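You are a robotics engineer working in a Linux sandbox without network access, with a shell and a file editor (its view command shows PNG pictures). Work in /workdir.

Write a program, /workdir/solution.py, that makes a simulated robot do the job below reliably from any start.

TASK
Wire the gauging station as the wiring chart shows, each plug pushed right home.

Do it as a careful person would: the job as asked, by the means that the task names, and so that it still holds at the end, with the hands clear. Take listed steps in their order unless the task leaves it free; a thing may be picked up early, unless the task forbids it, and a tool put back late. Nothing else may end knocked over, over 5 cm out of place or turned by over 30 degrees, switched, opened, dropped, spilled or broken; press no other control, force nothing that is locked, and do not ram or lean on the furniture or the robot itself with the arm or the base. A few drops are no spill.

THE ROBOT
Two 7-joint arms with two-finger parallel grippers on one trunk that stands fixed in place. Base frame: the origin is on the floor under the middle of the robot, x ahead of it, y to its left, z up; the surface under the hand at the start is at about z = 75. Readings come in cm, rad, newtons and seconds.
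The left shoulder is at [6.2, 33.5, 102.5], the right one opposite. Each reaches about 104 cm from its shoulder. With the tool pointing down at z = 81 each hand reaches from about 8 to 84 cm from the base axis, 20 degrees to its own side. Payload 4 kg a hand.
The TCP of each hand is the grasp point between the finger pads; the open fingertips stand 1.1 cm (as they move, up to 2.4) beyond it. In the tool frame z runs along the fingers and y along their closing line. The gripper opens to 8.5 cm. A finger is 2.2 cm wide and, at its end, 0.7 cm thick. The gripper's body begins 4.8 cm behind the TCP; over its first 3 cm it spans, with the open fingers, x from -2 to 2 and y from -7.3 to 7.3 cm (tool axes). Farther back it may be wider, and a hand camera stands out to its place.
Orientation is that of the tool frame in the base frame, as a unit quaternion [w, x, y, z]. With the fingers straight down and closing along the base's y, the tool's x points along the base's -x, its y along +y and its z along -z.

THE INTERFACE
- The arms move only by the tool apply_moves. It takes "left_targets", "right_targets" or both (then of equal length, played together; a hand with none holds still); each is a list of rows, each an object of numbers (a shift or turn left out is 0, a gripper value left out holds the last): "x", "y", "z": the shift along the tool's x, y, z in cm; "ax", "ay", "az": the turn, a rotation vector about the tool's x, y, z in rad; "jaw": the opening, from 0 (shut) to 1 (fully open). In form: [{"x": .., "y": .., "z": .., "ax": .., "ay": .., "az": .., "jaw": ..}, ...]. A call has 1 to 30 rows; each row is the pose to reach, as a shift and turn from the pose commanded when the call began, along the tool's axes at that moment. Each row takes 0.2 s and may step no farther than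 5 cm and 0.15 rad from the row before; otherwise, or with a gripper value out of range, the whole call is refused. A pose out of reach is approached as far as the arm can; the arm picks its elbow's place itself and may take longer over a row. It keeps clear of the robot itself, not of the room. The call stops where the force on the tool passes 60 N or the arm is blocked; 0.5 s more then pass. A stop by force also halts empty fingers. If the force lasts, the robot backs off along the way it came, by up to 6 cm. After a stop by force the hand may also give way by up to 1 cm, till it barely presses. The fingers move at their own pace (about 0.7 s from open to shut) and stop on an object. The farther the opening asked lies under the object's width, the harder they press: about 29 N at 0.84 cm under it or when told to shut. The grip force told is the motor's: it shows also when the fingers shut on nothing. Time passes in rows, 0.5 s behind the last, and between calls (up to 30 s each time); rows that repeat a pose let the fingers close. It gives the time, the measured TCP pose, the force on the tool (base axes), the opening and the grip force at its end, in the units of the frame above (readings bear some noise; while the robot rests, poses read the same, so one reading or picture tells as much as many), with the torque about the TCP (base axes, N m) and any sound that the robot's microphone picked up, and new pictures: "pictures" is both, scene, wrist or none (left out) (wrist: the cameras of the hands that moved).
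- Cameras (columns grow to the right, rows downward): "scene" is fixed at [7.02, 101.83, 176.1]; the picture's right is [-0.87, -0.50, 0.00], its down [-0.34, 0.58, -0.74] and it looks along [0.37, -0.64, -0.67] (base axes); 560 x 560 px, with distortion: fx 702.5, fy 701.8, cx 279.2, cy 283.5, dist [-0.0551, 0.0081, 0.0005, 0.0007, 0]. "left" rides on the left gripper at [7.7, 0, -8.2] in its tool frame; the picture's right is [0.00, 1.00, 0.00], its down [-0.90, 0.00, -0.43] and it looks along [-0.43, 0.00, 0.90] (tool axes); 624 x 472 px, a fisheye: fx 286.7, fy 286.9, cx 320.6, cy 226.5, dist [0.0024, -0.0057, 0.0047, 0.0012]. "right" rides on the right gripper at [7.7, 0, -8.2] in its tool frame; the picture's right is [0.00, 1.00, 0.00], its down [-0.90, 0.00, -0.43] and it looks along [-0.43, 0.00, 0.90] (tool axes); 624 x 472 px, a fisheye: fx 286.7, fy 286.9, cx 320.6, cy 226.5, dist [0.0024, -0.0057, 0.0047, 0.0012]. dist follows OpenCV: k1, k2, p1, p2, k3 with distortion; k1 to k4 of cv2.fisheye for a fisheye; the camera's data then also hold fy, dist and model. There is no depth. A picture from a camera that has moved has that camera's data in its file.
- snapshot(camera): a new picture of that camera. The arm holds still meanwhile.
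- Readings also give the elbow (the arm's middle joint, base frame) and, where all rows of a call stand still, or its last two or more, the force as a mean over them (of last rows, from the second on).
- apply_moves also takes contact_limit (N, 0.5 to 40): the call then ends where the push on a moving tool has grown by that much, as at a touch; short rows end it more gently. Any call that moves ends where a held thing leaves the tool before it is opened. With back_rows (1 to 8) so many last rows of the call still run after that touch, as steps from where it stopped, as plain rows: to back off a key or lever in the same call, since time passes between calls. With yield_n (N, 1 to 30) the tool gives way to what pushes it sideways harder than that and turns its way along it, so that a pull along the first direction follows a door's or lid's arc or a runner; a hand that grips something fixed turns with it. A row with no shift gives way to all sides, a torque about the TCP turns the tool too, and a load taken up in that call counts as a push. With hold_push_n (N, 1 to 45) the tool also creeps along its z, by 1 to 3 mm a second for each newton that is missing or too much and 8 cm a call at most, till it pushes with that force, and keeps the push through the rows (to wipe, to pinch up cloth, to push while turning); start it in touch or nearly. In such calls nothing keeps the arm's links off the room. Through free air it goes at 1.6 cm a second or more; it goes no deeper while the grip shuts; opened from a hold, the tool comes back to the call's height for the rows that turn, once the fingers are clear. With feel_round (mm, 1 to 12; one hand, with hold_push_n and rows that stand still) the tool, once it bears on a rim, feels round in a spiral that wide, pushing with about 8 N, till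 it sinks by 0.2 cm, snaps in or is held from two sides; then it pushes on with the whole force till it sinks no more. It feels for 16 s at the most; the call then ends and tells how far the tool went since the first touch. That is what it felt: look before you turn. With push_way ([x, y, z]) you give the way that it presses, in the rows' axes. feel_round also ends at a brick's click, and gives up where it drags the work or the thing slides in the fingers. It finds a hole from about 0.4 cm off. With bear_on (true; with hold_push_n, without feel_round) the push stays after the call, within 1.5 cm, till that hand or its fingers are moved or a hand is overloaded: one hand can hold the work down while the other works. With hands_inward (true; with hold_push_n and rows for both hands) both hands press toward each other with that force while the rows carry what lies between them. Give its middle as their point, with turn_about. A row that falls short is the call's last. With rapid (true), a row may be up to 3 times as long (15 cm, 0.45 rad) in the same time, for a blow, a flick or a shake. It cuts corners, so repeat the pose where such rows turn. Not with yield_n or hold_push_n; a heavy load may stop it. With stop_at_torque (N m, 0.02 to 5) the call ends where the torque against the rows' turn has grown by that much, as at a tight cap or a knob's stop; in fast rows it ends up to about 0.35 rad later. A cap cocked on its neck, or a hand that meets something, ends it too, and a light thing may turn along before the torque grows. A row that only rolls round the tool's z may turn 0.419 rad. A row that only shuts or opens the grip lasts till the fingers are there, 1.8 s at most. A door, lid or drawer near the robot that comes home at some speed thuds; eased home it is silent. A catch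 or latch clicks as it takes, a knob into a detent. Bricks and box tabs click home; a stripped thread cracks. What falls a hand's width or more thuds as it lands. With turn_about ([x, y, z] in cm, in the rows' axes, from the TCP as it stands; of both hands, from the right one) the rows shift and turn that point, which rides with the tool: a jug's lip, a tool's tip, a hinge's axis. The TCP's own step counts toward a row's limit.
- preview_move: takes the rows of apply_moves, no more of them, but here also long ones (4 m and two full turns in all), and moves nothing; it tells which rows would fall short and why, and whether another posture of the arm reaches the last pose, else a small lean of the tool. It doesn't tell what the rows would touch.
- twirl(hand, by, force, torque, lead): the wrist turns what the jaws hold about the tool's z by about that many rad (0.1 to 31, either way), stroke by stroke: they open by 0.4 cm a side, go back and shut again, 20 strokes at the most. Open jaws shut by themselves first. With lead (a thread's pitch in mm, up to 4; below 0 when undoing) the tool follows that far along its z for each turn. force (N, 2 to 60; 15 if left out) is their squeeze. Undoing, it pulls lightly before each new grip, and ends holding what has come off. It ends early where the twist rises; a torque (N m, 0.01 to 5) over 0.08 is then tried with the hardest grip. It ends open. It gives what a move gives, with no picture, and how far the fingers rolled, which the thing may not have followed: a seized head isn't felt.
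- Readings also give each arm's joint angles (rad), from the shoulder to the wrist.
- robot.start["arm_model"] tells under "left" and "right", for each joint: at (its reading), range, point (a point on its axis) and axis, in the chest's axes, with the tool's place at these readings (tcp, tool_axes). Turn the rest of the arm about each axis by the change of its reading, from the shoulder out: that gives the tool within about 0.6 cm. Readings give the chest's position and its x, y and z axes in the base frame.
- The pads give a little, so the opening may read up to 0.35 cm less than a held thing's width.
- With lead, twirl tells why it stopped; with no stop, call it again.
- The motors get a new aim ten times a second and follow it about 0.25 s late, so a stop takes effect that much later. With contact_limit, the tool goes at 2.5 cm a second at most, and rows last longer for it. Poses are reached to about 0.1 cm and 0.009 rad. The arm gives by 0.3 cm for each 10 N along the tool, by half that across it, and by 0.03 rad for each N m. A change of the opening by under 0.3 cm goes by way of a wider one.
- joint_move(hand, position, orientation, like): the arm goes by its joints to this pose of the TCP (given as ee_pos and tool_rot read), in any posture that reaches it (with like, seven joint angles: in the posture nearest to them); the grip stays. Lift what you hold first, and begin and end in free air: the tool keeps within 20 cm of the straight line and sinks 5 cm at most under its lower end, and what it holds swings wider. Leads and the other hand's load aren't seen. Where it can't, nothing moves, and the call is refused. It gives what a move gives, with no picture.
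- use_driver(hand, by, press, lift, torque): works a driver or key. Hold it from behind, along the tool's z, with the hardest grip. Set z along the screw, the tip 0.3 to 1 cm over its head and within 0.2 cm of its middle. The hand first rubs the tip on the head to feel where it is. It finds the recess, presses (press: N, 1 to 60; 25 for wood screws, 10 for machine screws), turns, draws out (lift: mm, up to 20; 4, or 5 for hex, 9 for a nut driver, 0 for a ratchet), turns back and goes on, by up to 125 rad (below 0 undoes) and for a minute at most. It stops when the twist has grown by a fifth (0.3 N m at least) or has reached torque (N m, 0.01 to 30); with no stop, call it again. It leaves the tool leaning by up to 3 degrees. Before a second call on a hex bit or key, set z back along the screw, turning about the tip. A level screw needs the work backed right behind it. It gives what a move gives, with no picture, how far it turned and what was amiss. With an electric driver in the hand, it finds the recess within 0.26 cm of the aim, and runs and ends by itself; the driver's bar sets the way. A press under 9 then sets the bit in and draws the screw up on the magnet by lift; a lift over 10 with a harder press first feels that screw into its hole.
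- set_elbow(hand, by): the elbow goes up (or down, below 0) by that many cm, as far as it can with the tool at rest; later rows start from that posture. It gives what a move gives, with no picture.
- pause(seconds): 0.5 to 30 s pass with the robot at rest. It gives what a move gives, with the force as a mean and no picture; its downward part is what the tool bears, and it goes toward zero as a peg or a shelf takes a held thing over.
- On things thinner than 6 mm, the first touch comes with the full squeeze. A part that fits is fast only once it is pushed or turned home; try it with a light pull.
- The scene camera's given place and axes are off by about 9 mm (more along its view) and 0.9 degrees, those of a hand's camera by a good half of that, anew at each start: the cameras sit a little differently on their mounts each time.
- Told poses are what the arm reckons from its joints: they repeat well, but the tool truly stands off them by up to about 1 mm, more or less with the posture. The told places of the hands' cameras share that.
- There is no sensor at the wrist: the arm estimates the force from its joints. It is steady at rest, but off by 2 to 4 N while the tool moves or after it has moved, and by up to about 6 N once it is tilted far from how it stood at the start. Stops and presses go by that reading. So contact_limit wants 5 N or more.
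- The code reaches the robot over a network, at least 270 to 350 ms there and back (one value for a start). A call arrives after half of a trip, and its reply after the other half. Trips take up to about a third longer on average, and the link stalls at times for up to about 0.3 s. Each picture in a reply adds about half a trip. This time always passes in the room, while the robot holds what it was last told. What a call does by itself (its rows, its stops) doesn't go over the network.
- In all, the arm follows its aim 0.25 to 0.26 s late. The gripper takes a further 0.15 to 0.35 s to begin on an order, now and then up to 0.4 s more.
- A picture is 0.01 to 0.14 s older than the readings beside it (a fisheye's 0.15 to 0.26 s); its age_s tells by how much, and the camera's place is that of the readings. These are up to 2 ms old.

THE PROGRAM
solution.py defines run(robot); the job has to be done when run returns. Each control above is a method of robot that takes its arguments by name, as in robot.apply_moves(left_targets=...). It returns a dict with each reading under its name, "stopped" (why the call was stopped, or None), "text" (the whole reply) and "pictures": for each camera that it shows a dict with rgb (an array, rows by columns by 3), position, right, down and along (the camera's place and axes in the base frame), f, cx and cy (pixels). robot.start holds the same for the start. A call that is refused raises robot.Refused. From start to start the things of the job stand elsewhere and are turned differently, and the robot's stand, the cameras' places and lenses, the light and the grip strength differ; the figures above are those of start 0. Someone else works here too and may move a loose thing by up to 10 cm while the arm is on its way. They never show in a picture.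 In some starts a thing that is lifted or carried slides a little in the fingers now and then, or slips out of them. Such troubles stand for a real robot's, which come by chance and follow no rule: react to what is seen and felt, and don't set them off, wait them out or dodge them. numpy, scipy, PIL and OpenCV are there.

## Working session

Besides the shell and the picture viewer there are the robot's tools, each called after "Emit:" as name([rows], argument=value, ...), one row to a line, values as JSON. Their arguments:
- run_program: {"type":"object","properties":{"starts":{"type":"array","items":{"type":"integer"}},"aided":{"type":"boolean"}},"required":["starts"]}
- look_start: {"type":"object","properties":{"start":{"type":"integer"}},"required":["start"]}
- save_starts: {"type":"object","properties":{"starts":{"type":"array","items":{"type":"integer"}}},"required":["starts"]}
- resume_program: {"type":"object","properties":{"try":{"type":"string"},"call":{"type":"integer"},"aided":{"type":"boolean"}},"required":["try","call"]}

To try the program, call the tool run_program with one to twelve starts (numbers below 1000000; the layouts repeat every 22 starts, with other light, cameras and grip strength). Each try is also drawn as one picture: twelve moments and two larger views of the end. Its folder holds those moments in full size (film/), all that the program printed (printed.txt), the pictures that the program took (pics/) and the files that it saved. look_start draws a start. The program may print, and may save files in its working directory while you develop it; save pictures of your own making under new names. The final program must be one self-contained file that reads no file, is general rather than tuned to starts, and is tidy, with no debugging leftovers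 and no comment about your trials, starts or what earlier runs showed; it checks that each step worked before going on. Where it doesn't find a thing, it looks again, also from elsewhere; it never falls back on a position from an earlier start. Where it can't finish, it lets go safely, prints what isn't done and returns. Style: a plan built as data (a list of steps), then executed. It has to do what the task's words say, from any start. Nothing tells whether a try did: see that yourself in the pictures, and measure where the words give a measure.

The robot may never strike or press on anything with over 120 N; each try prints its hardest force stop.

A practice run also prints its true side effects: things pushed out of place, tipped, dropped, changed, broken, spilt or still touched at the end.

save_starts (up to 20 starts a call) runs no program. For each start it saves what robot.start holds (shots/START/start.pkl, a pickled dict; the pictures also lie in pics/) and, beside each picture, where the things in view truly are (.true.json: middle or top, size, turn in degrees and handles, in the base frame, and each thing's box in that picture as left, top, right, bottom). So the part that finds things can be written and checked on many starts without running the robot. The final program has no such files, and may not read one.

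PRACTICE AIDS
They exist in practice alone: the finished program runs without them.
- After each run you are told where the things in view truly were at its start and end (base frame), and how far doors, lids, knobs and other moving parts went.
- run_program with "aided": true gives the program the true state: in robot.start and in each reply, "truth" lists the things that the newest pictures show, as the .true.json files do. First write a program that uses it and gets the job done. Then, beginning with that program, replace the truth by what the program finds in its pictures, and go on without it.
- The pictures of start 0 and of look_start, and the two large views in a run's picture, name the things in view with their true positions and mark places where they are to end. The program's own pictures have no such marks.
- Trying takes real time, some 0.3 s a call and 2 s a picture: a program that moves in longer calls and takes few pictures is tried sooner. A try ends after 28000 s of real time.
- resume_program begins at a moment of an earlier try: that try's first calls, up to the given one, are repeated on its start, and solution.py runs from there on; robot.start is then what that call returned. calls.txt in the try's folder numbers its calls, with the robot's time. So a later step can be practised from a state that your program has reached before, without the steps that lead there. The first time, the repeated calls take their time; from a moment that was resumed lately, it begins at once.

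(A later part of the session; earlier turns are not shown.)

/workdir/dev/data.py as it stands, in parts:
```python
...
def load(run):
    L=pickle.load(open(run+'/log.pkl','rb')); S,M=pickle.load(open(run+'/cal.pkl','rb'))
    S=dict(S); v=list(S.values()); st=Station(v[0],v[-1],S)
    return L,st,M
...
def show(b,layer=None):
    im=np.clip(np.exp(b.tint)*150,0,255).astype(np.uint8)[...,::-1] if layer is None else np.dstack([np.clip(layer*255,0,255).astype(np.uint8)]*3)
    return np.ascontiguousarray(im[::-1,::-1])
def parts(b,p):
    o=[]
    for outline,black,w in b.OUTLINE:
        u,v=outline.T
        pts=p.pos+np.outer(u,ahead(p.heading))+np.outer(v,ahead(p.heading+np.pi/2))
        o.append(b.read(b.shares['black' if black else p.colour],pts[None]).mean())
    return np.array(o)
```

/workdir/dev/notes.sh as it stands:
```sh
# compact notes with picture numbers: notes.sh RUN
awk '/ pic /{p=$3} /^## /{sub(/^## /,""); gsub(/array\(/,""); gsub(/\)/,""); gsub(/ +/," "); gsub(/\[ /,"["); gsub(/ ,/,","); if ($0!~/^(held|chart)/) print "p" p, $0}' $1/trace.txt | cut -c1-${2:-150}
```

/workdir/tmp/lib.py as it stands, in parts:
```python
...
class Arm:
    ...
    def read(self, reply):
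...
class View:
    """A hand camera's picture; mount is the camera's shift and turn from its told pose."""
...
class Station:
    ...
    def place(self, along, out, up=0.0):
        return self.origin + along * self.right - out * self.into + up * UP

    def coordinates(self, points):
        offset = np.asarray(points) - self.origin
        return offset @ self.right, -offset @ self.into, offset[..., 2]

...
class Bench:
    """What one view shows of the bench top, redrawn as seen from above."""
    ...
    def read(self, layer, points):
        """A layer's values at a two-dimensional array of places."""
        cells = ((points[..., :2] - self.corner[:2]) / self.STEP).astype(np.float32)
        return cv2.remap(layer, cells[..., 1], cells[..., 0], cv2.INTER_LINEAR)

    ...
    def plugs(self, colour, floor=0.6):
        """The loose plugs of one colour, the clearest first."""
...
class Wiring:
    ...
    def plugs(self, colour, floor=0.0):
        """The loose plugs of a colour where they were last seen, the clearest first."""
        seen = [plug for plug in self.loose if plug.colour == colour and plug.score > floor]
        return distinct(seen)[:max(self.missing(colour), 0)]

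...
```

```bash
cd /workdir && cat src/d_station.py src/e_plugs.py src/f_chart.py dev/wrap.py
```

```text
# ---------------------------------------------------------------- the station

def ring_pattern(hole, panel, step, blur):
    """A socket from the front: dark hole, light ring, dark rim, then the panel's shade."""
    ticks = np.arange(-round(1.1 / step), round(1.1 / step) + 1) * step
    radius = np.hypot(*np.meshgrid(ticks, ticks))
    shade = np.select([radius < hole, radius < 0.78, radius < 0.88], [0.05, 1.0, 0.1], panel)
    return cv2.GaussianBlur(shade.astype(np.float32), (0, 0), blur / step)


def find_row(views):
    """The two ends of the row of sockets, left one first, from distant views; or None."""
    xs, ys = np.arange(40.0, 90.0, 0.2), np.arange(70.0, -70.0, -0.1)
    pattern, spots = ring_pattern(0.28, 0.2, 0.1, 0.15), []
    for view in views:
        strips = (view.sample(grid([x, 0, TABLE + SOCKET_HEIGHT], UP, np.arange(-11, 12) * 0.1, [0, 1, 0], ys))
                  for x in xs)
        score = np.array([cv2.matchTemplate(s.mean(2), pattern, cv2.TM_CCOEFF_NORMED)[0] for s in strips])
        spots += [(xs[i], ys[j + 11], score[i, j]) for i, j in peaks(score, (25, 25), 0.8)[:12]]
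    best, best_score = None, 0.0
    places, scores = np.array(spots).reshape(-1, 3)[:, :2], np.array(spots).reshape(-1, 3)[:, 2]
    for a in places:
        for b in places:
            if a[1] - b[1] < 30.0:
                continue
            along = unit(b - a)
            near = np.abs((places - a) @ [along[1], -along[0]]) < 1.2
            if near.sum() >= 5 and scores[near].sum() > best_score:
                best, best_score = places[near], scores[near].sum()
    if best is None:
        return None
    line = np.polyfit(best[:, 1], best[:, 0], 1)
    return [np.array([np.polyval(line, y), y, TABLE + SOCKET_HEIGHT]) for y in (best[:, 1].max(), best[:, 1].min())]


def find_rings(view, ends):
    """The pixels of the sockets that a close view shows in the row between ends."""
    step, left = 0.05, unit(ends[0] - ends[1])
    us, vs = np.arange(-15.0, np.linalg.norm(ends[0] - ends[1]) + 15.0, step), np.arange(-3.0, 3.0, step)
    points = grid(ends[1], UP, vs, left, us)
    image = view.sample(points)
    grey = image.mean(2)
    score = np.max([cv2.matchTemplate(grey, ring_pattern(hole, panel, step, 0.08), cv2.TM_CCOEFF_NORMED)
                    for hole in (0.24, 0.38) for panel in (0.15, 0.6, 0.95)], axis=0)
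    margin, rings = (len(vs) - len(score)) // 2, []
    for i, j in peaks(score, (len(vs) * 2, 61), 0.8):
        if not (0 < i < score.shape[0] - 1 and 0 < j < score.shape[1] - 1):
            continue
        point = points[i + margin, j + margin]
        if np.linalg.norm(point - view.pos) > 36.0 or abs(unit(point - view.pos) @ left) > 0.75:
            continue
        if grey[i:i + 2 * margin, j:j + 2 * margin].min() > 0:
            point = point + (vertex(score[i - 1:i + 2, j]) * UP + vertex(score[i, j - 1:j + 2]) * left) * step
            rings.append(view.project(point))
    return rings


def adjust(mounts, start, misfit):
    """Fits the cameras' mounts, in place, and further unknowns; returns the latter."""
    def errors(x):
        for mount, values in zip(mounts, x[:12].reshape(2, 6)):
            mount[:] = values
        return np.r_[misfit(x[12:]), x[:12] / np.tile(np.repeat([0.6, 0.01], 3), 2)]

    fit = optimize.least_squares(errors, np.r_[np.ravel(mounts), np.ravel(start)], loss="soft_l1", x_scale="jac")
    errors(fit.x)
    return fit.x[12:]


def measure_sockets(views, ends, mounts):
    """All sockets that the close views agree on, from left to right. Corrects the mounts on the way."""
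    height = TABLE + SOCKET_HEIGHT
    rings = {view: np.array(pixels) for view in views if len(pixels := find_rings(view, ends)) > 1}
    if len(rings) < 4:
        return []

    def located():
        return np.vstack([view.locate(pixels, height) for view, pixels in rings.items()])

    def off_line(line):
        x, y, _ = located().T
        return (x - np.polyval(line, y)) / 0.3

    def off_picture(places):
        places, errors = places.reshape(-1, 3), []
        for (view, pixels), shown in zip(rings.items(), np.split(numbers, breaks)):
            errors.append(view.project(places[shown]) - pixels)
        return np.r_[np.vstack(errors).ravel(), (places[:, 2] - height) / 0.2]

    adjust(mounts, [0.0, ends[0][0]], off_line)
    breaks = np.cumsum([len(pixels) for pixels in rings.values()])[:-1]
    for _ in range(3):
        points = located()
        numbers = hierarchy.fclusterdata(points, 2.2, "distance", method="average") - 1
        guesses = [np.median(points[numbers == k], axis=0) for k in range(numbers.max() + 1)]
        places = adjust(mounts, guesses, off_picture).reshape(-1, 3)
    good = np.linalg.norm(located() - places[numbers], axis=1) < 0.4
    return sorted((place for k, place in enumerate(places) if good[numbers == k].sum() >= 2), key=lambda p: -p[1])


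class Station:
    """The row of sockets. Places before it are told as along (to the right), out (from the panels) and up."""

    def __init__(self, first, last, sockets=None):
        self.sockets = sockets or {}
        self.seated = {}
        self.origin = np.r_[first[:2], TABLE]
        self.length = np.linalg.norm((last - first)[:2])
        self.right = unit((last - first) * [1, 1, 0])
        self.into = np.cross(UP, self.right)
        self.heading = np.arctan2(self.into[1], self.into[0])

    def place(self, along, out, up=0.0):
        return self.origin + along * self.right - out * self.into + up * UP

    def coordinates(self, points):
        offset = np.asarray(points) - self.origin
        return offset @ self.right, -offset @ self.into, offset[..., 2]

    def seat(self, name):
        """The middle of a plug that is right home in a socket."""
        return self.sockets[name] - 1.7 * self.into

    def beside(self, along):
        """Whether a place along the row lies beyond the instruments."""
        return (along < -3.2) | (along > self.length + 4.0)

    def on_bench(self, points):
        along, out, _ = self.coordinates(points)
        return ((out > np.where(self.beside(along), -6.0, 0.3)) & (out < 37.0)
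                & (along > -34.0) & (along < self.length + 25.0))

    def blocks(self, points):
        """Whether any of the points lies in or right at an instrument or a seated plug."""
        along, out, up = self.coordinates(points)
        solid = ~self.beside(along) & (((out < 0.3) & (up < 7.4)) | ((out < -1.6) & (up < 18.0)))
        for name in self.seated:
            solid |= (np.abs(along - self.coordinates(self.sockets[name])[0]) < 1.2) & (out < 5.5) & (up < 5.2)
        return solid.any()


# ---------------------------------------------------------------- leads on the bench

# Logarithm of each colour's red, green and blue over those of the bench top.
TINTS = {"red": (0.1, -0.75, -0.7), "yellow": (0.3, 0.15, -1.05), "green": (-0.8, -0.1, -0.5),
         "blue": (-1.1, -0.55, 0.15), "white": (0.16, 0.19, 0.24), "black": (-1.1, -1.1, -1.0)}
GAUDY = ("red", "yellow", "green", "blue")
Plug = namedtuple("Plug", "colour pos heading score")


def tint_of(image, seen):
    """The logarithm of a picture over its plain background; 0 where nothing is seen."""
    if not seen.any():
        return image * 0
    filled = np.where(seen[..., None], image, np.median(image[seen], axis=0))
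    rough = cv2.resize(cv2.medianBlur(filled[::4, ::4].astype(np.uint8), 17), image.shape[1::-1]) + 3.0
    odd = np.abs(np.log((cv2.GaussianBlur(filled, (0, 0), 1.5) + 3) / rough)).max(-1) > 0.13
    plain = (seen & ~ndimage.binary_dilation(odd, iterations=3))[..., None].astype(np.float32).repeat(3, -1)
    total, weight = (cv2.GaussianBlur(layer, (0, 0), 14) for layer in ((image + 3) * plain, plain))
    return np.log((image + 3) * (weight + 0.01) / (total + 0.01 * rough)).astype(np.float32) * seen[..., None]


def colour_shares(tint):
    """For each colour, how fully (0 to 1) the pixels of a tint picture show it."""
    light = tint.mean(-1)
    hue = tint - light[..., None]
    strength = np.linalg.norm(hue, axis=-1) + 1e-6
    shares = {}
    for colour, model in TINTS.items():
        model_hue = np.array(model) - np.mean(model)
        if colour == "white":
            cool = cv2.GaussianBlur(tint[..., 2] - tint[..., 0], (0, 0), 1.0) / (model[2] - model[0])
            share = np.maximum(light / np.mean(model) * 1.5 - 0.3, np.minimum(cool * 1.7 - 0.5, light * 5.0 + 2.0))
            purity = 2.0 - cv2.dilate(strength * (light > -0.8), np.ones((3, 3))) / 0.17
        elif colour == "black":
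            share, purity = light / np.mean(model) * 1.5 - 0.3, 2.0 - strength / 0.17
        else:
            along = hue @ unit(model_hue)
            share, purity = along / np.linalg.norm(model_hue) * 1.7 - 0.3, (along / strength - 0.8) / 0.1
        if colour == "yellow":
            purity = np.minimum(purity, (tint[..., 1] + 0.9) / 0.3)
        shares[colour] = (np.clip(share, 0, 1) * np.clip(purity, 0, 1)).astype(np.float32)
    return shares


def patch(along, across):
    """Points spread over two strips that lie mirrored about a plug's axis."""
    u, v = np.meshgrid(np.linspace(*along, 2 + int(abs(along[1] - along[0]) / 0.25)), np.linspace(*across, 3))
    return np.r_[np.c_[u.ravel(), v.ravel()], np.c_[u.ravel(), -v.ravel()]]


class Bench:
    """What one view shows of the bench top, redrawn as seen from above."""
    STEP = 0.1
    # A plug's outline, pin ahead: (points, whether to look for black, not its own colour, weight).
    OUTLINE = [(patch((-1.6, 1.6), (0.3, 0.55)), False, 0.45), (patch((1.35, 1.6), (0.2, 0.45)), False, 0.15),
               (patch((-1.6, -1.35), (0.2, 0.45)), False, 0.1), (patch((-1.6, 1.6), (0.95, 1.2)), False, -0.45),
               (patch((1.9, 2.15), (0.1, 0.6)), False, -0.15), (patch((-2.3, -2.0), (0.55, 0.8)), False, -0.1),
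               (patch((-2.6, -2.1), (0.0, 0.2)), True, 0.15), (patch((2.3, 2.8), (0.0, 0.2)), True, -0.1),
               (patch((-4.0, -3.2), (0.0, 0.12)), False, 0.15), (patch((3.3, 4.0), (0.0, 0.12)), False, -0.1)]

    def __init__(self, view, station, centre, size, level=PLUG_LEVEL):
        self.corner = np.array([centre[0] - size[0], centre[1] - size[1], level])
        sights = [station.seat(name) - view.pos for name in station.seated]
        self.seated = [view.pos + sight * (level - view.pos[2]) / sight[2] for sight in sights]
        points = grid(self.corner, [1, 0, 0], np.arange(0, 2 * size[0], self.STEP),
                      [0, 1, 0], np.arange(0, 2 * size[1], self.STEP))
        pixels, image = view.project(points), view.sample(points)
        sight = points - view.pos
        self.seen = (station.on_bench(points) & (pixels[..., 1] > 2) & (pixels[..., 1] < 268)
                     & (np.linalg.norm(pixels - view.centre, axis=-1) < 285)
                     & (np.linalg.norm(sight, axis=-1) < -1.75 * sight[..., 2]))
        self.tint = tint_of(image, self.seen)
        self.shares = colour_shares(self.tint)

    def read(self, layer, points):
        """A layer's values at a two-dimensional array of places."""
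        cells = ((points[..., :2] - self.corner[:2]) / self.STEP).astype(np.float32)
        return cv2.remap(layer, cells[..., 1], cells[..., 0], cv2.INTER_LINEAR)

    def shows(self, points):
        return self.read(self.seen.astype(np.float32), points) > 0.5

    def strangers(self, plug, along, across):
        """How clearly (0 to 1) another lead shows on two strips that lie mirrored about a plug's axis."""
        u, v = patch(along, across).T
        points = plug.pos + np.outer(u, ahead(plug.heading)) + np.outer(v, ahead(plug.heading + np.pi / 2))
        return max(np.sort(self.read(share, points[None]).ravel())[-3:].mean()
                   for colour, share in self.shares.items() if colour != plug.colour)

    def room(self, points, own):
        """The distance from each of the points to the nearest thing on the bench, but for one lead."""
        taken = (np.abs(self.tint).max(-1) > 0.16) | (self.shares["white"] > 0.5)
        taken &= cv2.dilate(self.shares[own], np.ones((9, 9))) < 0.5
        free = self.seen & ~ndimage.binary_opening(taken, np.ones((2, 2)))
        return self.read(ndimage.distance_transform_edt(free).astype(np.float32), points) * self.STEP

    def fit(self, colour, pose, shifts, turns):
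        """The best of the poses (x, y, heading) round a given one, and its score."""
        poses = pose + np.stack(np.meshgrid(shifts, shifts, turns), -1).reshape(-1, 3)
        cos, sin = np.cos(poses[:, 2:]), np.sin(poses[:, 2:])
        scores = 0.0
        for outline, black, weight in self.OUTLINE:
            u, v = outline.T
            points = np.stack([poses[:, :1] + u * cos - v * sin, poses[:, 1:2] + u * sin + v * cos], -1)
            scores = scores + weight * self.read(self.shares["black" if black else colour], points).mean(1)
        return poses[scores.argmax()], scores.max()

    def cable(self, layer, pose):
        """How clearly (0 to 1) a layer shows a cable that leaves the tail of a plug, straight or bent."""
        swing, bend = (values.reshape(-1, 1) for values in np.meshgrid(np.linspace(-0.5, 0.5, 9), np.linspace(-0.3, 0.3, 11)))
        headings = pose[2] + swing + bend * np.arange(0.0, 6.0, 0.25)
        steps = 0.25 * np.stack([np.cos(headings), np.sin(headings)], -1)
        return self.read(layer, pose[:2] - 2.8 * ahead(pose[2])[:2] - steps.cumsum(1)).mean(1).max()

    def plugs(self, colour, floor=0.6):
        """The loose plugs of one colour, the clearest first."""
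        thick = cv2.GaussianBlur(self.shares[colour], (0, 0), 0.6 / self.STEP)
        thin = np.where(self.seen, np.minimum(2.5 * cv2.dilate(self.shares[colour], np.ones((3, 3))), 1), np.float32(0.7))
        plugs = []
        for cell in peaks(thick, 25, 0.6 * floor)[:6]:
            pose = np.r_[self.corner[:2] + np.array(cell) * self.STEP, 0.0]
            pose, _ = self.fit(colour, pose, np.arange(-5, 6) * 0.25, np.arange(36) * np.pi / 18)
            for way in (0.0, np.pi):
                fine, score = self.fit(colour, pose + [0, 0, way], np.arange(-8, 9) * 0.07, np.arange(-6, 7) * 0.03)
                score -= 0.3 * max(0.9 - self.cable(thin, fine), 0.0)
                if score > floor and all(np.linalg.norm(fine[:2] - place[:2]) > 2.5 for place in self.seated):
                    plugs.append(Plug(colour, np.r_[fine[:2], PLUG_LEVEL], wrap(fine[2]), score))
        return distinct(plugs)


def socket_state(view, station, name, colour):
    """Whether a socket holds a plug of a colour, and whether no gap shows between the two."""
    seat = station.seat(name)
    body, front = (grid(seat, station.into, np.arange(*span, 0.05), station.right, np.linspace(-0.35, 0.35, 3))
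                   for span in ((-1.0, 0.0), (0.0, 1.55)))
    bench = Bench(view, station, seat, (12.0, 12.0), seat[2])
    own = bench.read(bench.shares[colour], body) > 0.5
    if own.mean() < 0.3:
        return False, False
    gap = np.log(view.sample(front) + 3).mean(1) - np.log(view.sample(body) + 3)[own].mean(0)
    crossed = np.max([bench.read(bench.shares[other], front).max(1) for other in GAUDY if other != colour], 0) > 0.3
    return True, (np.linalg.norm(gap, axis=1) * ~ndimage.binary_dilation(crossed, iterations=3)).max() < 0.6


def caught_cable(view, arm, own):
    """Whether a cable of another lead lies on the held plug, between the fingers."""
    axis, top = arm.rot @ [-np.cos(TILT), 0.0, np.sin(TILT)], arm.pos + arm.rot @ [-0.2, 0.0, 1.5]
    image = view.sample(grid(top, axis, np.arange(-1.5, 1.0, 0.04), arm.rot[:, 1], np.arange(-0.8, 0.8, 0.04)))
    tint = np.log((image + 3) / (np.median(view.rgb[60:260, 120:500], axis=(0, 1)) + 3))
    shares = colour_shares(tint - tint.mean(-1, keepdims=True))
    return any(ndimage.binary_opening(shares[colour] > 0.6, np.ones((3, 3))).mean() > 0.06
               for colour in GAUDY if colour != own)


def distinct(plugs):
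    """One plug for each place, the clearest first."""
    kept = []
    for plug in sorted(plugs, key=lambda plug: -plug.score):
        if all(np.linalg.norm(plug.pos - other.pos) > 2.0 for other in kept):
            kept.append(plug)
    return kept


# ---------------------------------------------------------------- the wiring chart

Lead = namedtuple("Lead", "colour sockets")
# The sockets as they follow each other in the row, from left to right.
SOCKETS = ["probe A", "probe B", "probe C", "probe D", "unit 1", "unit 2", "unit 3", "unit 4",
           "unit lamp", "unit start", "signal lamp", "start sensor"]
# Logarithm of each ink's red, green and blue over those of the paper.
INKS = {"red": (-0.1, -1.3, -1.3), "yellow": (0.0, -0.25, -1.6), "green": (-1.4, -0.4, -1.1),
        "blue": (-1.6, -1.0, -0.2), "white": (0.0, 0.0, 0.0), "black": (-1.6, -1.6, -1.6)}


def lettering(ink):
    """A line of print and its last word, each cropped and brought to a common size and contrast."""
    strong = (ink >= 0.5 * ink.max()).sum(1)
    rows = np.flatnonzero(strong >= 0.3 * strong.max())
    line = ink[rows[0]:rows[-1] + 1]
    columns = np.flatnonzero(line.max(0) >= 0.6 * line.max())
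    word = line[:, columns[np.diff(columns, prepend=columns[0]).argmax()]:columns[-1] + 1]
    height, width = word.shape
    word = np.pad(word, ((0, 0), (max(height - width, 0) // 2,) * 2))
    parts = [cv2.GaussianBlur(cv2.resize(part, size, interpolation=cv2.INTER_AREA), (0, 0), blur).ravel()
             for part, size, blur in ((line[:, columns[0]:columns[-1] + 1], (96, 16), 2.0),
                                      (word, (16, 16) if width < 1.3 * height else (64, 4), 1.0))]
    return np.concatenate([unit(part - part.mean() + 1e-6) for part in parts]) / np.sqrt(2)


def printed(name):
    sheet = cv2.putText(np.zeros((90, 700), np.uint8), name.upper(), (10, 70), cv2.FONT_HERSHEY_SIMPLEX, 2, 255, 6)
    return lettering(sheet.astype(np.float32))


def drawn_leads(tint):
    """The leads that a chart draws with solid plugs, as (row, left plug's column, right plug's column)."""
    solid = ndimage.binary_opening(tint.min(-1) < -0.6, np.ones((13, 19)))
    blocks = [((rows.start + rows.stop) / 2, (columns.start + columns.stop) / 2)
              for rows, columns in ndimage.find_objects(ndimage.label(solid)[0])
              if rows.stop - rows.start < 32 and columns.stop - columns.start < 45]
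    pairs = np.array([((a[0] + b[0]) / 2, a[1], b[1]) for a in blocks for b in blocks
                      if abs(a[0] - b[0]) < 8 and 110 < b[1] - a[1] < 260]).reshape(-1, 3)
    return max((pairs[np.abs(pairs[:, 1:] - pair[1:]).max(1) < 25] for pair in pairs), key=len, default=pairs)


def read_chart(view, station):
    """The leads that the chart behind the station lists, or None if it cannot be read."""
    ticks, down = np.arange(-30.0, 30.0, 0.06), -UP * np.cos(0.52) - station.into * np.sin(0.52)
    image = view.sample(grid(view.pos + 30.0 * station.into - 14.0 * UP, down, ticks, station.right, ticks)) + 3
    paper = cv2.morphologyEx(cv2.GaussianBlur(image, (0, 0), 1.5), cv2.MORPH_CLOSE, np.ones((35, 35)))
    tint, ink = np.log(image / paper), 1 - image.sum(2) / paper.sum(2)
    drawn = drawn_leads(tint)
    if len(drawn) < 4:
        return None
    pitch = max(np.diff(np.sort(drawn[:, 0])).min(), 20.0)
    lines = np.polyfit(np.round((drawn[:, 0] - drawn[:, 0].min()) / pitch), drawn, 1)
    names, best, best_score = np.array([printed(name) for name in SOCKETS]), None, 0.45
    for first in (0, -1, -2):
        labels, shades = [], []
        for number in range(first, first + len(INKS)):
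            row, left, right = lines[0] * number + lines[1]
            span = right - left
            for middle in (left - 0.68 * span, right + 0.63 * span):
                labels.append(lettering(cv2.getRectSubPix(ink, (int(1.08 * span), int(0.76 * pitch)),
                                                          (middle, row - 0.2 * pitch))))
            shades.append(cv2.getRectSubPix(tint, (9, 5), (left, row)).mean((0, 1)))
        likeness = np.array(labels) @ names.T
        order = optimize.linear_sum_assignment(-likeness)
        unlike = np.linalg.norm(np.array(shades)[:, None] - np.array(list(INKS.values())), axis=-1)
        colours = optimize.linear_sum_assignment(unlike)
        if likeness[order].min() > best_score and unlike[colours].max() < 1.2:
            best_score = likeness[order].min()
            best = [Lead(list(INKS)[colour], (SOCKETS[a], SOCKETS[b]))
                    for colour, (a, b) in zip(colours[1], order[1].reshape(-1, 2))]
    return best


# ---- development logging
import pickle as _pickle
np.set_printoptions(precision=2, suppress=True, linewidth=200, legacy='1.25')
_JOB = []
def note(*a): print(*a)
def keep(job): _JOB.append(job)
class _Spy:
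    def __init__(s, r):
        s._r = r; s.start = r.start; s.Refused = r.Refused; s.n = 0; s.f = open('trace.txt', 'w'); s.pics = []
        s.chain = {h: Chain(r.start, h) for h in ('left', 'right')}
    def __getattr__(s, name):
        def call(**kw):
            import traceback
            who = '>'.join(f.name for f in traceback.extract_stack()[:-1] if f.filename.endswith('solution.py') and f.name not in ('run', '_run', '<module>', 'follow', 'move', 'look', 'carry_out', 'plug_in', 'to_joints', '<genexpr>', '<listcomp>', 'look_from'))
            try: d = getattr(s._r, name)(**kw)
            except s.Refused as e:
                print('REFUSED', name, e, who, file=s.f, flush=True); raise
            s.n += 1
            if name == 'snapshot':
                p = d['pictures'][kw['camera']]
                s.pics.append(dict(p, name=f'{s.n} ' + who[-45:], n=s.n, hand=kw['camera'], truth=d.get('truth'), state=s.last if hasattr(s, 'last') else None,
                                   seated=dict(_JOB[0].station.seated) if _JOB and _JOB[0].station else {}))
                print(s.n, 'pic', len(s.pics) - 1, kw['camera'], who, file=s.f, flush=True)
            elif 'left_ee_pos' in d:
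                s.last = {k: v for k, v in d.items() if k not in ('pictures', 'text')}
                hs = [h for h in ('left', 'right') if h + '_targets' in kw or kw.get('hand') == h]
                ex = [l[:150] for l in d['text'].split('\n') if not l.startswith(('left_', 'right_', 'chest', 't:', 'left joints', 'right joints', 'stops so'))]
                for h in hs:
                    q = d[h + '_joint angles']
                    print(s.n, d['t'], name[:5], h, np.array(d[h + '_ee_pos']), 'F', np.array(d[h + '_wrist_force']), 'w', d[h + '_gripper_width'],
                          'lean %.2f' % Chain.lean(s.chain[h].forward(q)[2]), 'ey %.0f' % d[h + '_elbow'][1], who, ex or '', file=s.f, flush=True)
            return d
        return call
_run = run
def run(robot):
    spy = _Spy(robot)
    import builtins
    def _p(*a, **k):
        if 'file' in k: return builtins.print(*a, **k)
        builtins.print('##', *a, file=spy.f, flush=True)
        if a and (isinstance(a[0], Exception) and str(a[0]) not in told or str(a[0]).lower().startswith(('not done', 'done'))):
            builtins.print(*a, **k); told.add(str(a[0]))
    told = set()
    globals()['print'] = _p
    try: _run(spy)
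    finally:
        _pickle.dump(spy.pics, open('log.pkl', 'wb'))
        if _JOB and _JOB[0].station:
            _pickle.dump((_JOB[0].station.sockets, {h: a.mount for h, a in _JOB[0].arms.items()}), open('cal.pkl', 'wb'))
```

```bash
cd /workdir && sh dev/brief.sh 016_start46 140; cat dev/mont.py dev/data.py dev/brief.sh
```

```text
p14 rake yellow [9.68 4.57 1.42 1.57 0. 0. ]
p16 rake blue [21.24 7.36 1.86 4.36 0. 0. ]
p17 rake black [49.22 4.33 -1.75 2.13 0. 0. ]
p20 yellow unit 4 [[63.81, 12.42, -1.69, 0.86], [9.57, 8.4, 1.31, 0.87]]
p22 yellow probe B [[9.57, 8.4, 1.31, 0.87]]
p26 blue unit 3 [[74.82, 4.37, -1.4, 0.86], [21.03, 16.13, 1.95, 0.91]]
p29 unplug unit 3 True 1.39
p29 tow [75.46 26.02 45.59] 0.2 0.0 None
p30 blue probe D [[44.05, 24.08, 1.54, 0.9 ]]
p32 red probe A [[-5.73, 24.77, 1.69, 0.97], [48.96, 20.29, -1.46, 0.98]]
p35 unplug probe A True 1.39
p35 tow [-13.29 25.97 45.6 ] 0.2 0.0 None
p36 red unit 2 [[16.52, 26.02, -1.66, 0.96]]
p37 grip False 0.0 0.45 0.81
p37 comb 1 0.0
p38 hover red None
p38 the red plug is not where it can be taken
p39 red unit 2 [[23.18, 27.83, -1.72, 0.97]]
p42 red unit 2 [[29.65, 29.64, -1.81, 0.91]]
p45 red unit 2 [[36.73, 32.04, -1.89, 0.91]]
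p46 comb 1 0.58
p47 comb -1 0.54
p49 green unit 1 [[63.47, 29.31, -1.51, 0.96], [11.2, 31.21, 2., 0.95]]
p52 unplug unit 1 True 1.39
p52 tow [75.44 25.96 45.64] 0.2 0.0 None
p53 green probe C [[48.53, 33.13, 2.68, 0.95]]
p61 black start sensor [[-6.83, -4.11, 0.84, 0.66]]
p61 the black plug for start sensor is not in sight
p67 black start sensor [[-6.8, -4.15, 0.81, 0.66]]
p73 black unit start [[-6.87, -4.29, 0.78, 0.67]]
p73 rake black [-6.87 -4.29 0.78 1.45 0. 0. ]
p80 black unit start [[-6.87, -4.22, 0.81, 0.66]]
p80 rake black [-6.87 -4.22 0.81 1.45 0. 0. ]
p87 black unit start [[-6.8, -4.22, 0.81, 0.67]]
p87 rake black [-6.8 -4.22 0.81 1.45 0. 0. ]
p94 black unit start [[-6.8, -4.29, 0.78, 0.67]]
p94 rake black [-6.8 -4.29 0.78 1.45 0. 0. ]
p101 black start sensor [[-6.83, -4.25, 0.81, 0.68]]
p107 black unit start [[-6.76, -4.18, 0.81, 0.67]]
p107 rake black [-6.76 -4.18 0.81 1.45 0. 0. ]
p114 black unit start [[-6.8, -4.29, 0.78, 0.66]]
p128 black unit start [[-6.77, -4.19, 0.81, 0.64]]
p128 rake black [-6.77 -4.19 0.81 1.45 0. 0. ]
p129 white signal lamp [[72.65, 14.11, -1.69, 0.94], [30.4, 33.03, 1.6, 0.85]]
p131 tow [75.39 18.13 39.77] 0.2 0.0 None
p132 white unit lamp [[42.72, 28.87, 1.72, 0.85]]
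p138 inspect ['unit start', 'start sensor'] []
p150 rake black [-6.77 -4.05 0.84 1.45 0. 0. ]
p157 rake black [-6.73 -4.01 0.84 1.45 0. 0. ]
p164 rake black [-6.7 -3.98 0.84 1.45 0. 0. ]
p192 black start sensor [[-6.73, -3.98, 0.84, 0.68]]
p198 black start sensor [[-6.81, -4.09, 0.84, 0.65]]
p204 black unit start [[-6.69, -3.94, 0.84, 0.64]]
p204 rake black [-6.69 -3.94 0.84 1.45 0. 0. ]
p211 black unit start []
p211 the black plug for unit start is not in sight
p217 black start sensor [[-6.8, -4.15, 0.81, 0.67]]
p223 black unit start [[-6.83, -4.25, 0.81, 0.68]]
p223 rake black [-6.83 -4.25 0.81 1.45 0. 0. ]
p230 black unit start [[-6.8, -4.15, 0.81, 0.67]]
p230 rake black [-6.8 -4.15 0.81 1.45 0. 0. ]
p237 black unit start [[-6.7, -3.98, 0.84, 0.66]]
p244 black unit start [[-6.83, -4.32, 0.78, 0.68]]
p244 rake black [-6.83 -4.32 0.78 1.45 0. 0. ]
p261 rake black [-6.73 -4.15 0.81 1.45 0. 0. ]
p275 rake black [-6.69 -3.97 0.84 1.45 0. 0. ]
p282 rake black [-6.8 -4.12 0.81 1.45 0. 0. ]
p289 rake black [-6.83 -4.08 0.84 1.45 0. 0. ]
p303 black start sensor [[-6.77, -3.95, 0.84, 0.67]]
p315 black unit start [[-6.8, -4.22, 0.78, 0.65]]
p315 rake black [-6.8 -4.22 0.78 1.45 0. 0. ]
p329 black unit start [[-6.83, -4.25, 0.78, 0.66]]
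p329 rake black [-6.83 -4.25 0.78 1.45 0. 0. ]
p336 black unit start [[-6.8, -4.15, 0.81, 0.66]]
p343 black start sensor [[-6.83, -4.25, 0.81, 0.66]]
p349 black unit start [[-6.76, -4.25, 0.78, 0.67]]
p349 rake black [-6.76 -4.25 0.78 1.45 0. 0. ]
p356 black unit start [[-6.76, -4.25, 0.78, 0.69]]
p363 black unit start [[-6.8, -4.12, 0.81, 0.66]]
p370 black unit start [[-6.8, -4.12, 0.81, 0.65]]
p375 Not done: unit start, start sensor
"""mont.py [-c] RUN:idx,idx RUN:idx ...  (-c: lower part only, half size rows)"""
import sys,pickle,cv2,numpy as np
ims=[]
for a in sys.argv[1:]:
    run,sel=a.split(':'); b,s=run.split('/'); l=pickle.load(open(f'/workdir/runs/{int(b):03d}_start{s}/log.pkl','rb'))
    for i in sel.split(','):
        p=l[int(i)]; im=np.ascontiguousarray(p['rgb'][::-1,::-1,::-1][130:]); im=np.clip(im*(150/max(np.percentile(im,80),60)),0,255).astype(np.uint8)
        cv2.putText(im,f"{run}:{i} {p['hand'][0]} "+p['name'][-18:],(5,15),0,0.55,(0,255,255),2); ims.append(im)
n=3 if len(ims)!=4 and len(ims)>2 else min(2,len(ims))
while len(ims)%n: ims.append(ims[0]*0)
cv2.imwrite('/workdir/tmp/a.png',np.vstack([np.hstack(ims[i:i+n]) for i in range(0,len(ims),n)]))
import sys,pickle,time,glob,json,re
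exec(open('/workdir/tmp/lib.py').read())
np.set_printoptions(precision=2,suppress=True,linewidth=200,legacy='1.25')
def load(run):
    L=pickle.load(open(run+'/log.pkl','rb')); S,M=pickle.load(open(run+'/cal.pkl','rb'))
    S=dict(S); v=list(S.values()); st=Station(v[0],v[-1],S)
    return L,st,M
def under(p):
    h=p['hand']; s=p['state']; w,x,y,z=s[h+'_tool_rot']; R=Rotation.from_quat([x,y,z,w]).as_matrix()
    pos=np.array(s[h+'_ee_pos'])+2.4*R[:,2]
    return np.r_[pos[:2],PLUG_LEVEL],np.arctan2(-R[1,0],-R[0,0])
def hovers(run,colour=None):
    out=[];c=None
    for l in open(run+'/trace.txt'):
        m=re.match(r'## (red|yellow|green|blue|white|black) ',l)
        if m: c=m.group(1)
        m=re.match(r'\d+ pic (\d+) .*hover',l)
        if m and colour in (None,c): out.append((int(m.group(1)),c))
    return out
def show(b,layer=None):
    im=np.clip(np.exp(b.tint)*150,0,255).astype(np.uint8)[...,::-1] if layer is None else np.dstack([np.clip(layer*255,0,255).astype(np.uint8)]*3)
    return np.ascontiguousarray(im[::-1,::-1])
def parts(b,p):
    o=[]
    for outline,black,w in b.OUTLINE:
        u,v=outline.T
        pts=p.pos+np.outer(u,ahead(p.heading))+np.outer(v,ahead(p.heading+np.pi/2))
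        o.append(b.read(b.shares['black' if black else p.colour],pts[None]).mean())
    return np.array(o)
# brief.sh RUN [n]: notes without the routine lines
sh dev/notes.sh runs/$1 100 | awk '{k=$0; sub(/^p[0-9]+ /,"",k); if (!(k in seen)) print; seen[k]=1}' | grep -v -E 'grip False -?0.[01] 0.[14]5 0.0$|clasp .* True|draw out|hover [a-z]+ \(.* 0\.[789][0-9]*$|insert .* True' | head -${2:-60}
```

```bash
cd /workdir && python dev/mont.py 16/46:12,13,36,54,55,56,57,58,59 && sh dev/notes.sh runs/016_start46 140 | sed -n 1,70p
```

```text
p14 draw out red [[-5.73, 24.78, 1.69, 0.96], [49.12, 20.32, -1.48, 0.92]]
p14 draw out yellow [[63.64, 12.41, -1.69, 0.86], [9.68, 4.57, 1.43, 0.86]]
p14 rake yellow [9.68 4.57 1.42 1.57 0. 0. ]
p15 draw out yellow [[9.53, 8.5, 1.72, 0.98], [63.64, 12.41, -1.69, 0.86]]
p15 draw out green [[63.47, 29.34, -1.51, 0.96], [8.53, 32.5, 1.66, 0.96]]
p16 draw out blue [[75.72, 4.37, -1.48, 0.86], [21.24, 7.36, 1.86, 0.84]]
p16 rake blue [21.24 7.36 1.86 4.36 0. 0. ]
p17 draw out blue [[21.21, 11.7, 1.92, 0.97], [75.72, 4.37, -1.48, 0.86]]
p17 draw out white [[72.53, 14.4, -1.4, 0.96], [18.5, 24.42, 1.78, 0.88]]
p17 draw out black [[-4.84, 8.34, 1.46, 0.96], [49.22, 4.33, -1.75, 0.93]]
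p17 rake black [49.22 4.33 -1.75 2.13 0. 0. ]
p18 draw out black [[-4.84, 8.34, 1.46, 0.96], [49.47, 8.99, -1.66, 0.81]]
p20 yellow unit 4 [[63.81, 12.42, -1.69, 0.86], [9.57, 8.4, 1.31, 0.87]]
p21 hover yellow ([-0.1, -0.24, 0. ], -0.03, 0.98
p21 grip False 0.0 0.15 0.0
p22 clasp 1.39 True
p22 insert unit 4 True [0.36 0.05 0.16]
p22 yellow probe B [[9.57, 8.4, 1.31, 0.87]]
p23 hover yellow ([1., -1.8, 0. ], 0.03, 0.97
p24 hover yellow ([-0.07, 0.03, 0. ], 0.03, 0.97
p24 grip False 0.0 0.15 0.0
p25 clasp 1.39 True
p25 insert probe B True [0.29 0.03 -0. ]
p26 blue unit 3 [[74.82, 4.37, -1.4, 0.86], [21.03, 16.13, 1.95, 0.91]]
p27 hover blue ([-0.07, 0., 0. ], 0.0, 0.98
p27 grip False 0.0 0.15 0.0
p28 clasp 1.39 True
p28 insert unit 3 True [0.39 0.06 0.18]
p29 clasp 1.39 True
p29 unplug unit 3 True 1.39
p29 tow [75.46 26.02 45.59] 0.2 0.0 None
p29 insert unit 3 True [-0.02 0.06 0.17]
p30 blue probe D [[44.05, 24.08, 1.54, 0.9 ]]
p31 hover blue ([0.1, 0.35, 0. ], 0.0, 0.97
p31 grip False 0.0 0.45 0.0
p32 clasp 1.39 True
p32 insert probe D True [0.45 0.05 0.06]
p32 red probe A [[-5.73, 24.77, 1.69, 0.97], [48.96, 20.29, -1.46, 0.98]]
p33 hover red ([0.06, 0.28, 0. ], 0.0, 0.97
p33 grip False 0.0 0.15 0.0
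p34 clasp 1.39 True
p34 insert probe A True [0.4 0.02 0.11]
p35 clasp 1.39 True
p35 unplug probe A True 1.39
p35 tow [-13.29 25.97 45.6 ] 0.2 0.0 None
p35 insert probe A True [-0.11 0.06 0.09]
p36 red unit 2 [[16.52, 26.02, -1.66, 0.96]]
p37 hover red ([-0.17, -0.15, 0. ], 0.0, 0.97
p37 grip False 0.0 0.45 0.81
p37 comb 1 0.0
p38 hover red None
p38 the red plug is not where it can be taken
p39 red unit 2 [[23.18, 27.83, -1.72, 0.97]]
p40 hover red ([-0.17, -0.15, 0. ], 0.0, 0.97
p40 comb 1 0.0
p41 hover red None
p41 the red plug is not where it can be taken
p42 red unit 2 [[29.65, 29.64, -1.81, 0.91]]
p43 hover red ([-0.27, -0.15, 0. ], -0.03, 0.93
p43 comb 1 0.0
p44 hover red None
p44 the red plug is not where it can be taken
p45 red unit 2 [[36.73, 32.04, -1.89, 0.91]]
p46 hover red ([-0.24, 0.28, 0. ], -0.03, 0.97
p46 comb 1 0.58
p47 hover red ([-0.07, 0.06, 0. ], 0.0, 0.97
p47 comb -1 0.54
p48 hover red ([-0.07, 0.03, 0. ], 0.0, 0.97
p48 grip False 0.0 0.15 0.0
p49 clasp 1.39 True
```

View /workdir/tmp/a.png

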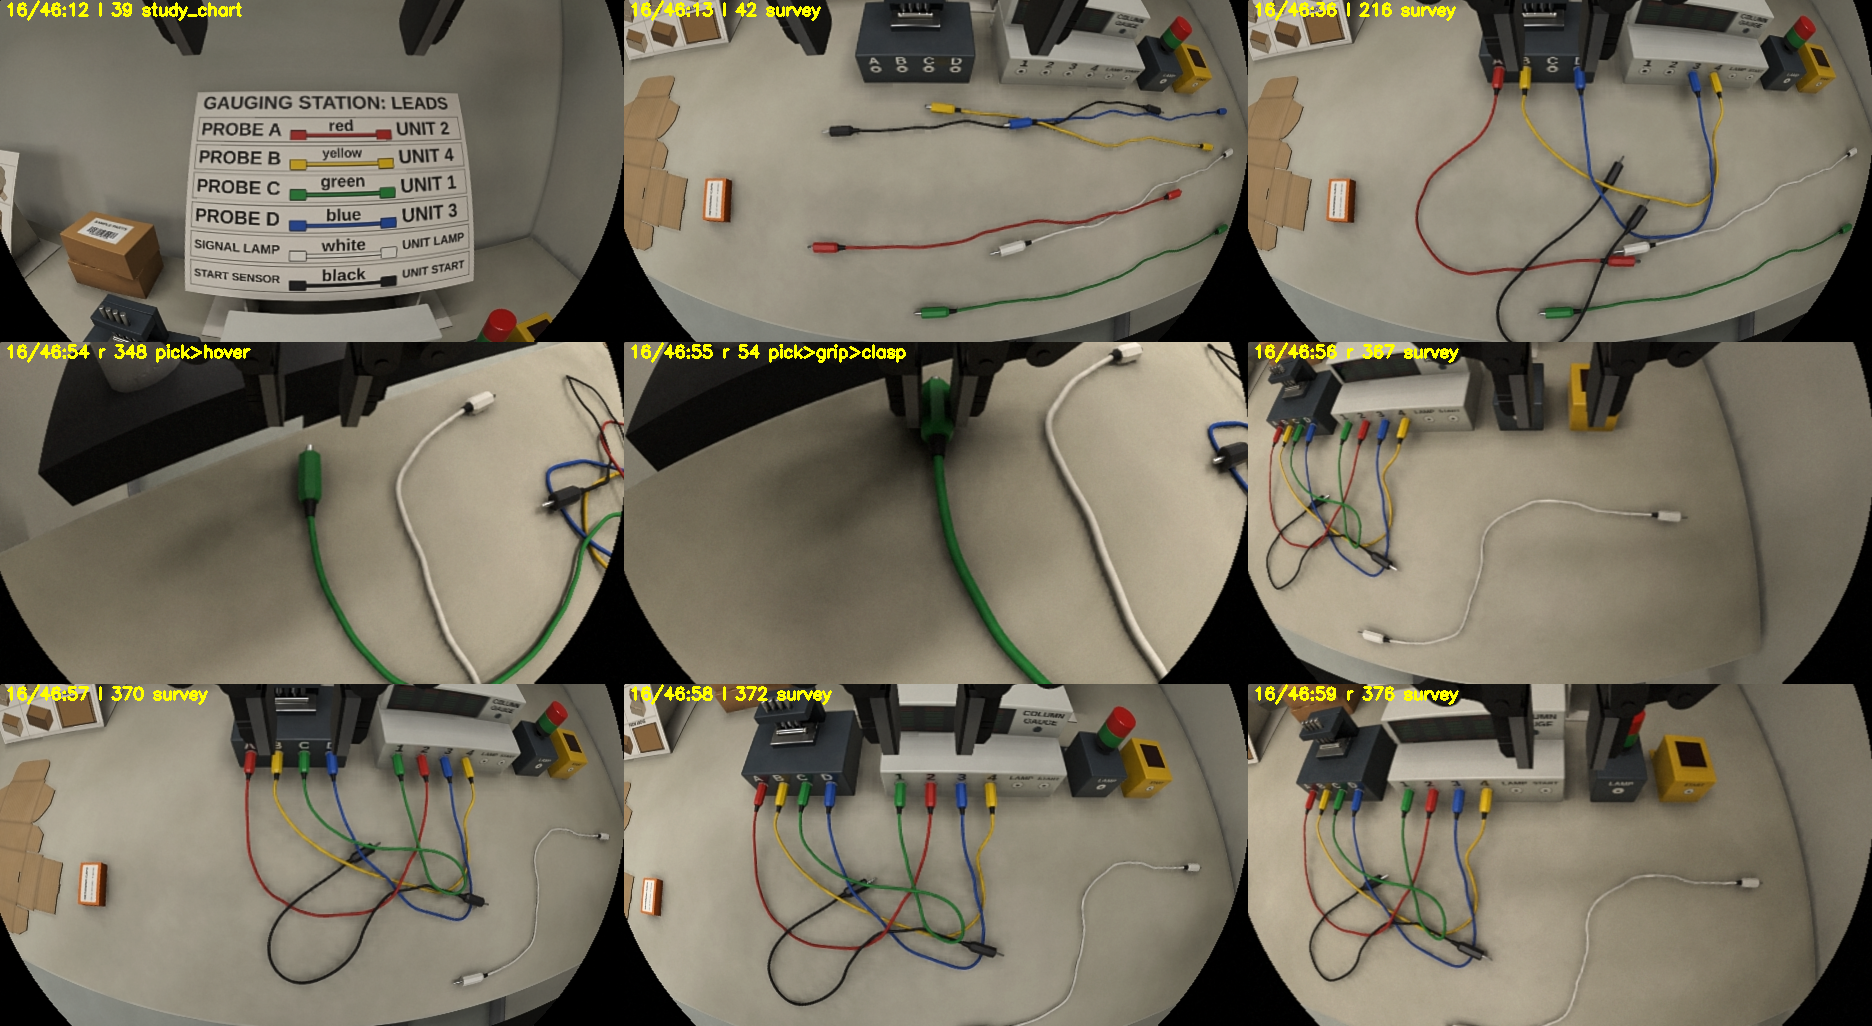

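```bash
cd /workdir && cat > tmp/t30.py <<'E'
exec(open('/workdir/dev/data.py').read())
L,st,M=load('runs/016_start46')
ims=[]
for i in (36,49,53,56,57,58,59,60,61):
    p=L[i]; st.seated=p['seated']
    v=View(p,M[p['hand']])
    b=Bench(v,st,st.place(22,18),(22.,25.))
    pl=b.plugs('black',0.3)
    print(i,p['name'][-20:],[(np.r_[st.coordinates(q.pos)[:2],q.heading,q.score]) for q in pl[:4]])
    for q in pl[:2]: print('     ',parts(b,q))
    if i in (36,57,58,59): ims.append(np.vstack([show(b),show(b,b.shares['black'])]))
cv2.imwrite('tmp/a.png',np.hstack(ims))
E
python tmp/t30.py
```

```text
36 216 survey [array([18.72, 20.38, -0.73,  0.9 ]), array([15.9 , 14.34, -0.58,  0.66]), array([11.67, 31.3 , -0.35,  0.55]), array([16.36, 23.6 ,  2.59,  0.51])]
      [0.97 0.96 1.   0.04 0.13 0.08 0.93 0.28 0.98 0.  ]
      [0.9  0.99 0.38 0.   0.11 0.02 0.42 0.23 0.35 0.  ]
49 298 pick>grip>clasp [array([32.12, 23.25, -0.76,  0.85]), array([24.27, 34.38,  2.56,  0.58]), array([28.58, 28.13,  2.68,  0.58]), array([26.08, 32.56,  2.73,  0.55])]
      [0.97 0.95 0.88 0.03 0.11 0.7  1.   0.13 1.   0.  ]
      [0.43 0.49 0.45 0.   0.02 0.01 0.84 0.   0.96 0.  ]
53 345 survey [array([31.59, 21.49, -1.95,  0.81]), array([ 6.83, 20.29,  2.3 ,  0.59]), array([ 8.38, 18.71, -0.78,  0.38]), array([15.53, 13.5 , -1.1 ,  0.36])]
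      [0.93 0.94 0.85 0.14 0.28 0.09 1.   0.   0.88 0.  ]
      [0.44 0.6  0.49 0.03 0.   0.03 0.84 0.   0.98 0.  ]
56 367 survey [array([31.52, 21.45, -1.92,  0.75]), array([ 6.82, 20.2 ,  2.3 ,  0.58])]
      [0.95 0.95 0.89 0.13 0.27 0.17 0.98 0.01 0.79 0.  ]
      [0.46 0.61 0.58 0.03 0.   0.01 0.7  0.   0.96 0.  ]
57 370 survey [array([32.16, 21.35, -1.86,  0.68]), array([15.09, 13.86, -0.96,  0.47])]
      [0.97 0.98 0.95 0.12 0.13 0.31 0.95 0.07 0.28 0.  ]
      [0.57 0.53 0.51 0.11 0.09 0.01 0.1  0.1  0.92 0.01]
58 372 survey [array([31.82, 21.42, -1.98,  0.7 ]), array([14.52, 14.4 , -0.99,  0.49]), array([ 3.63, 26.27,  2.97,  0.49]), array([ 8.04, 30.29,  1.89,  0.46])]
      [0.97 1.   1.   0.06 0.15 0.03 0.96 0.21 0.22 0.  ]
      [0.45 0.88 0.01 0.05 0.51 0.   0.8  0.04 0.93 0.01]
59 376 survey [array([31.58, 21.49, -1.95,  0.74]), array([ 3.61, 25.43,  2.82,  0.53]), array([ 5.36, 21.12,  2.3 ,  0.51]), array([14.24, 14.56, -0.99,  0.45])]
      [0.92 0.91 0.86 0.19 0.26 0.1  1.   0.04 0.78 0.  ]
      [0.46 0.52 0.47 0.02 0.   0.1  0.62 0.   0.83 0.  ]
60 379 survey [array([32.42, 21.39, -1.89,  0.7 ]), array([16.15, 23.58, -0.53,  0.48]), array([15.57, 13.62, -1.02,  0.47])]
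      [0.96 0.92 1.   0.16 0.11 0.79 1.   0.03 0.49 0.  ]
      [0.42 0.39 0.39 0.05 0.22 0.01 0.85 0.14 0.93 0.04]
61 382 survey [array([31.45, 21.49, -1.92,  0.77]), array([19.5 , 19.64, -0.93,  0.32])]
      [0.99 0.96 0.99 0.2  0.35 0.34 0.98 0.02 0.76 0.  ]
      [0.41 0.69 0.24 0.09 0.11 0.02 0.3  0.02 0.31 0.  ]
```

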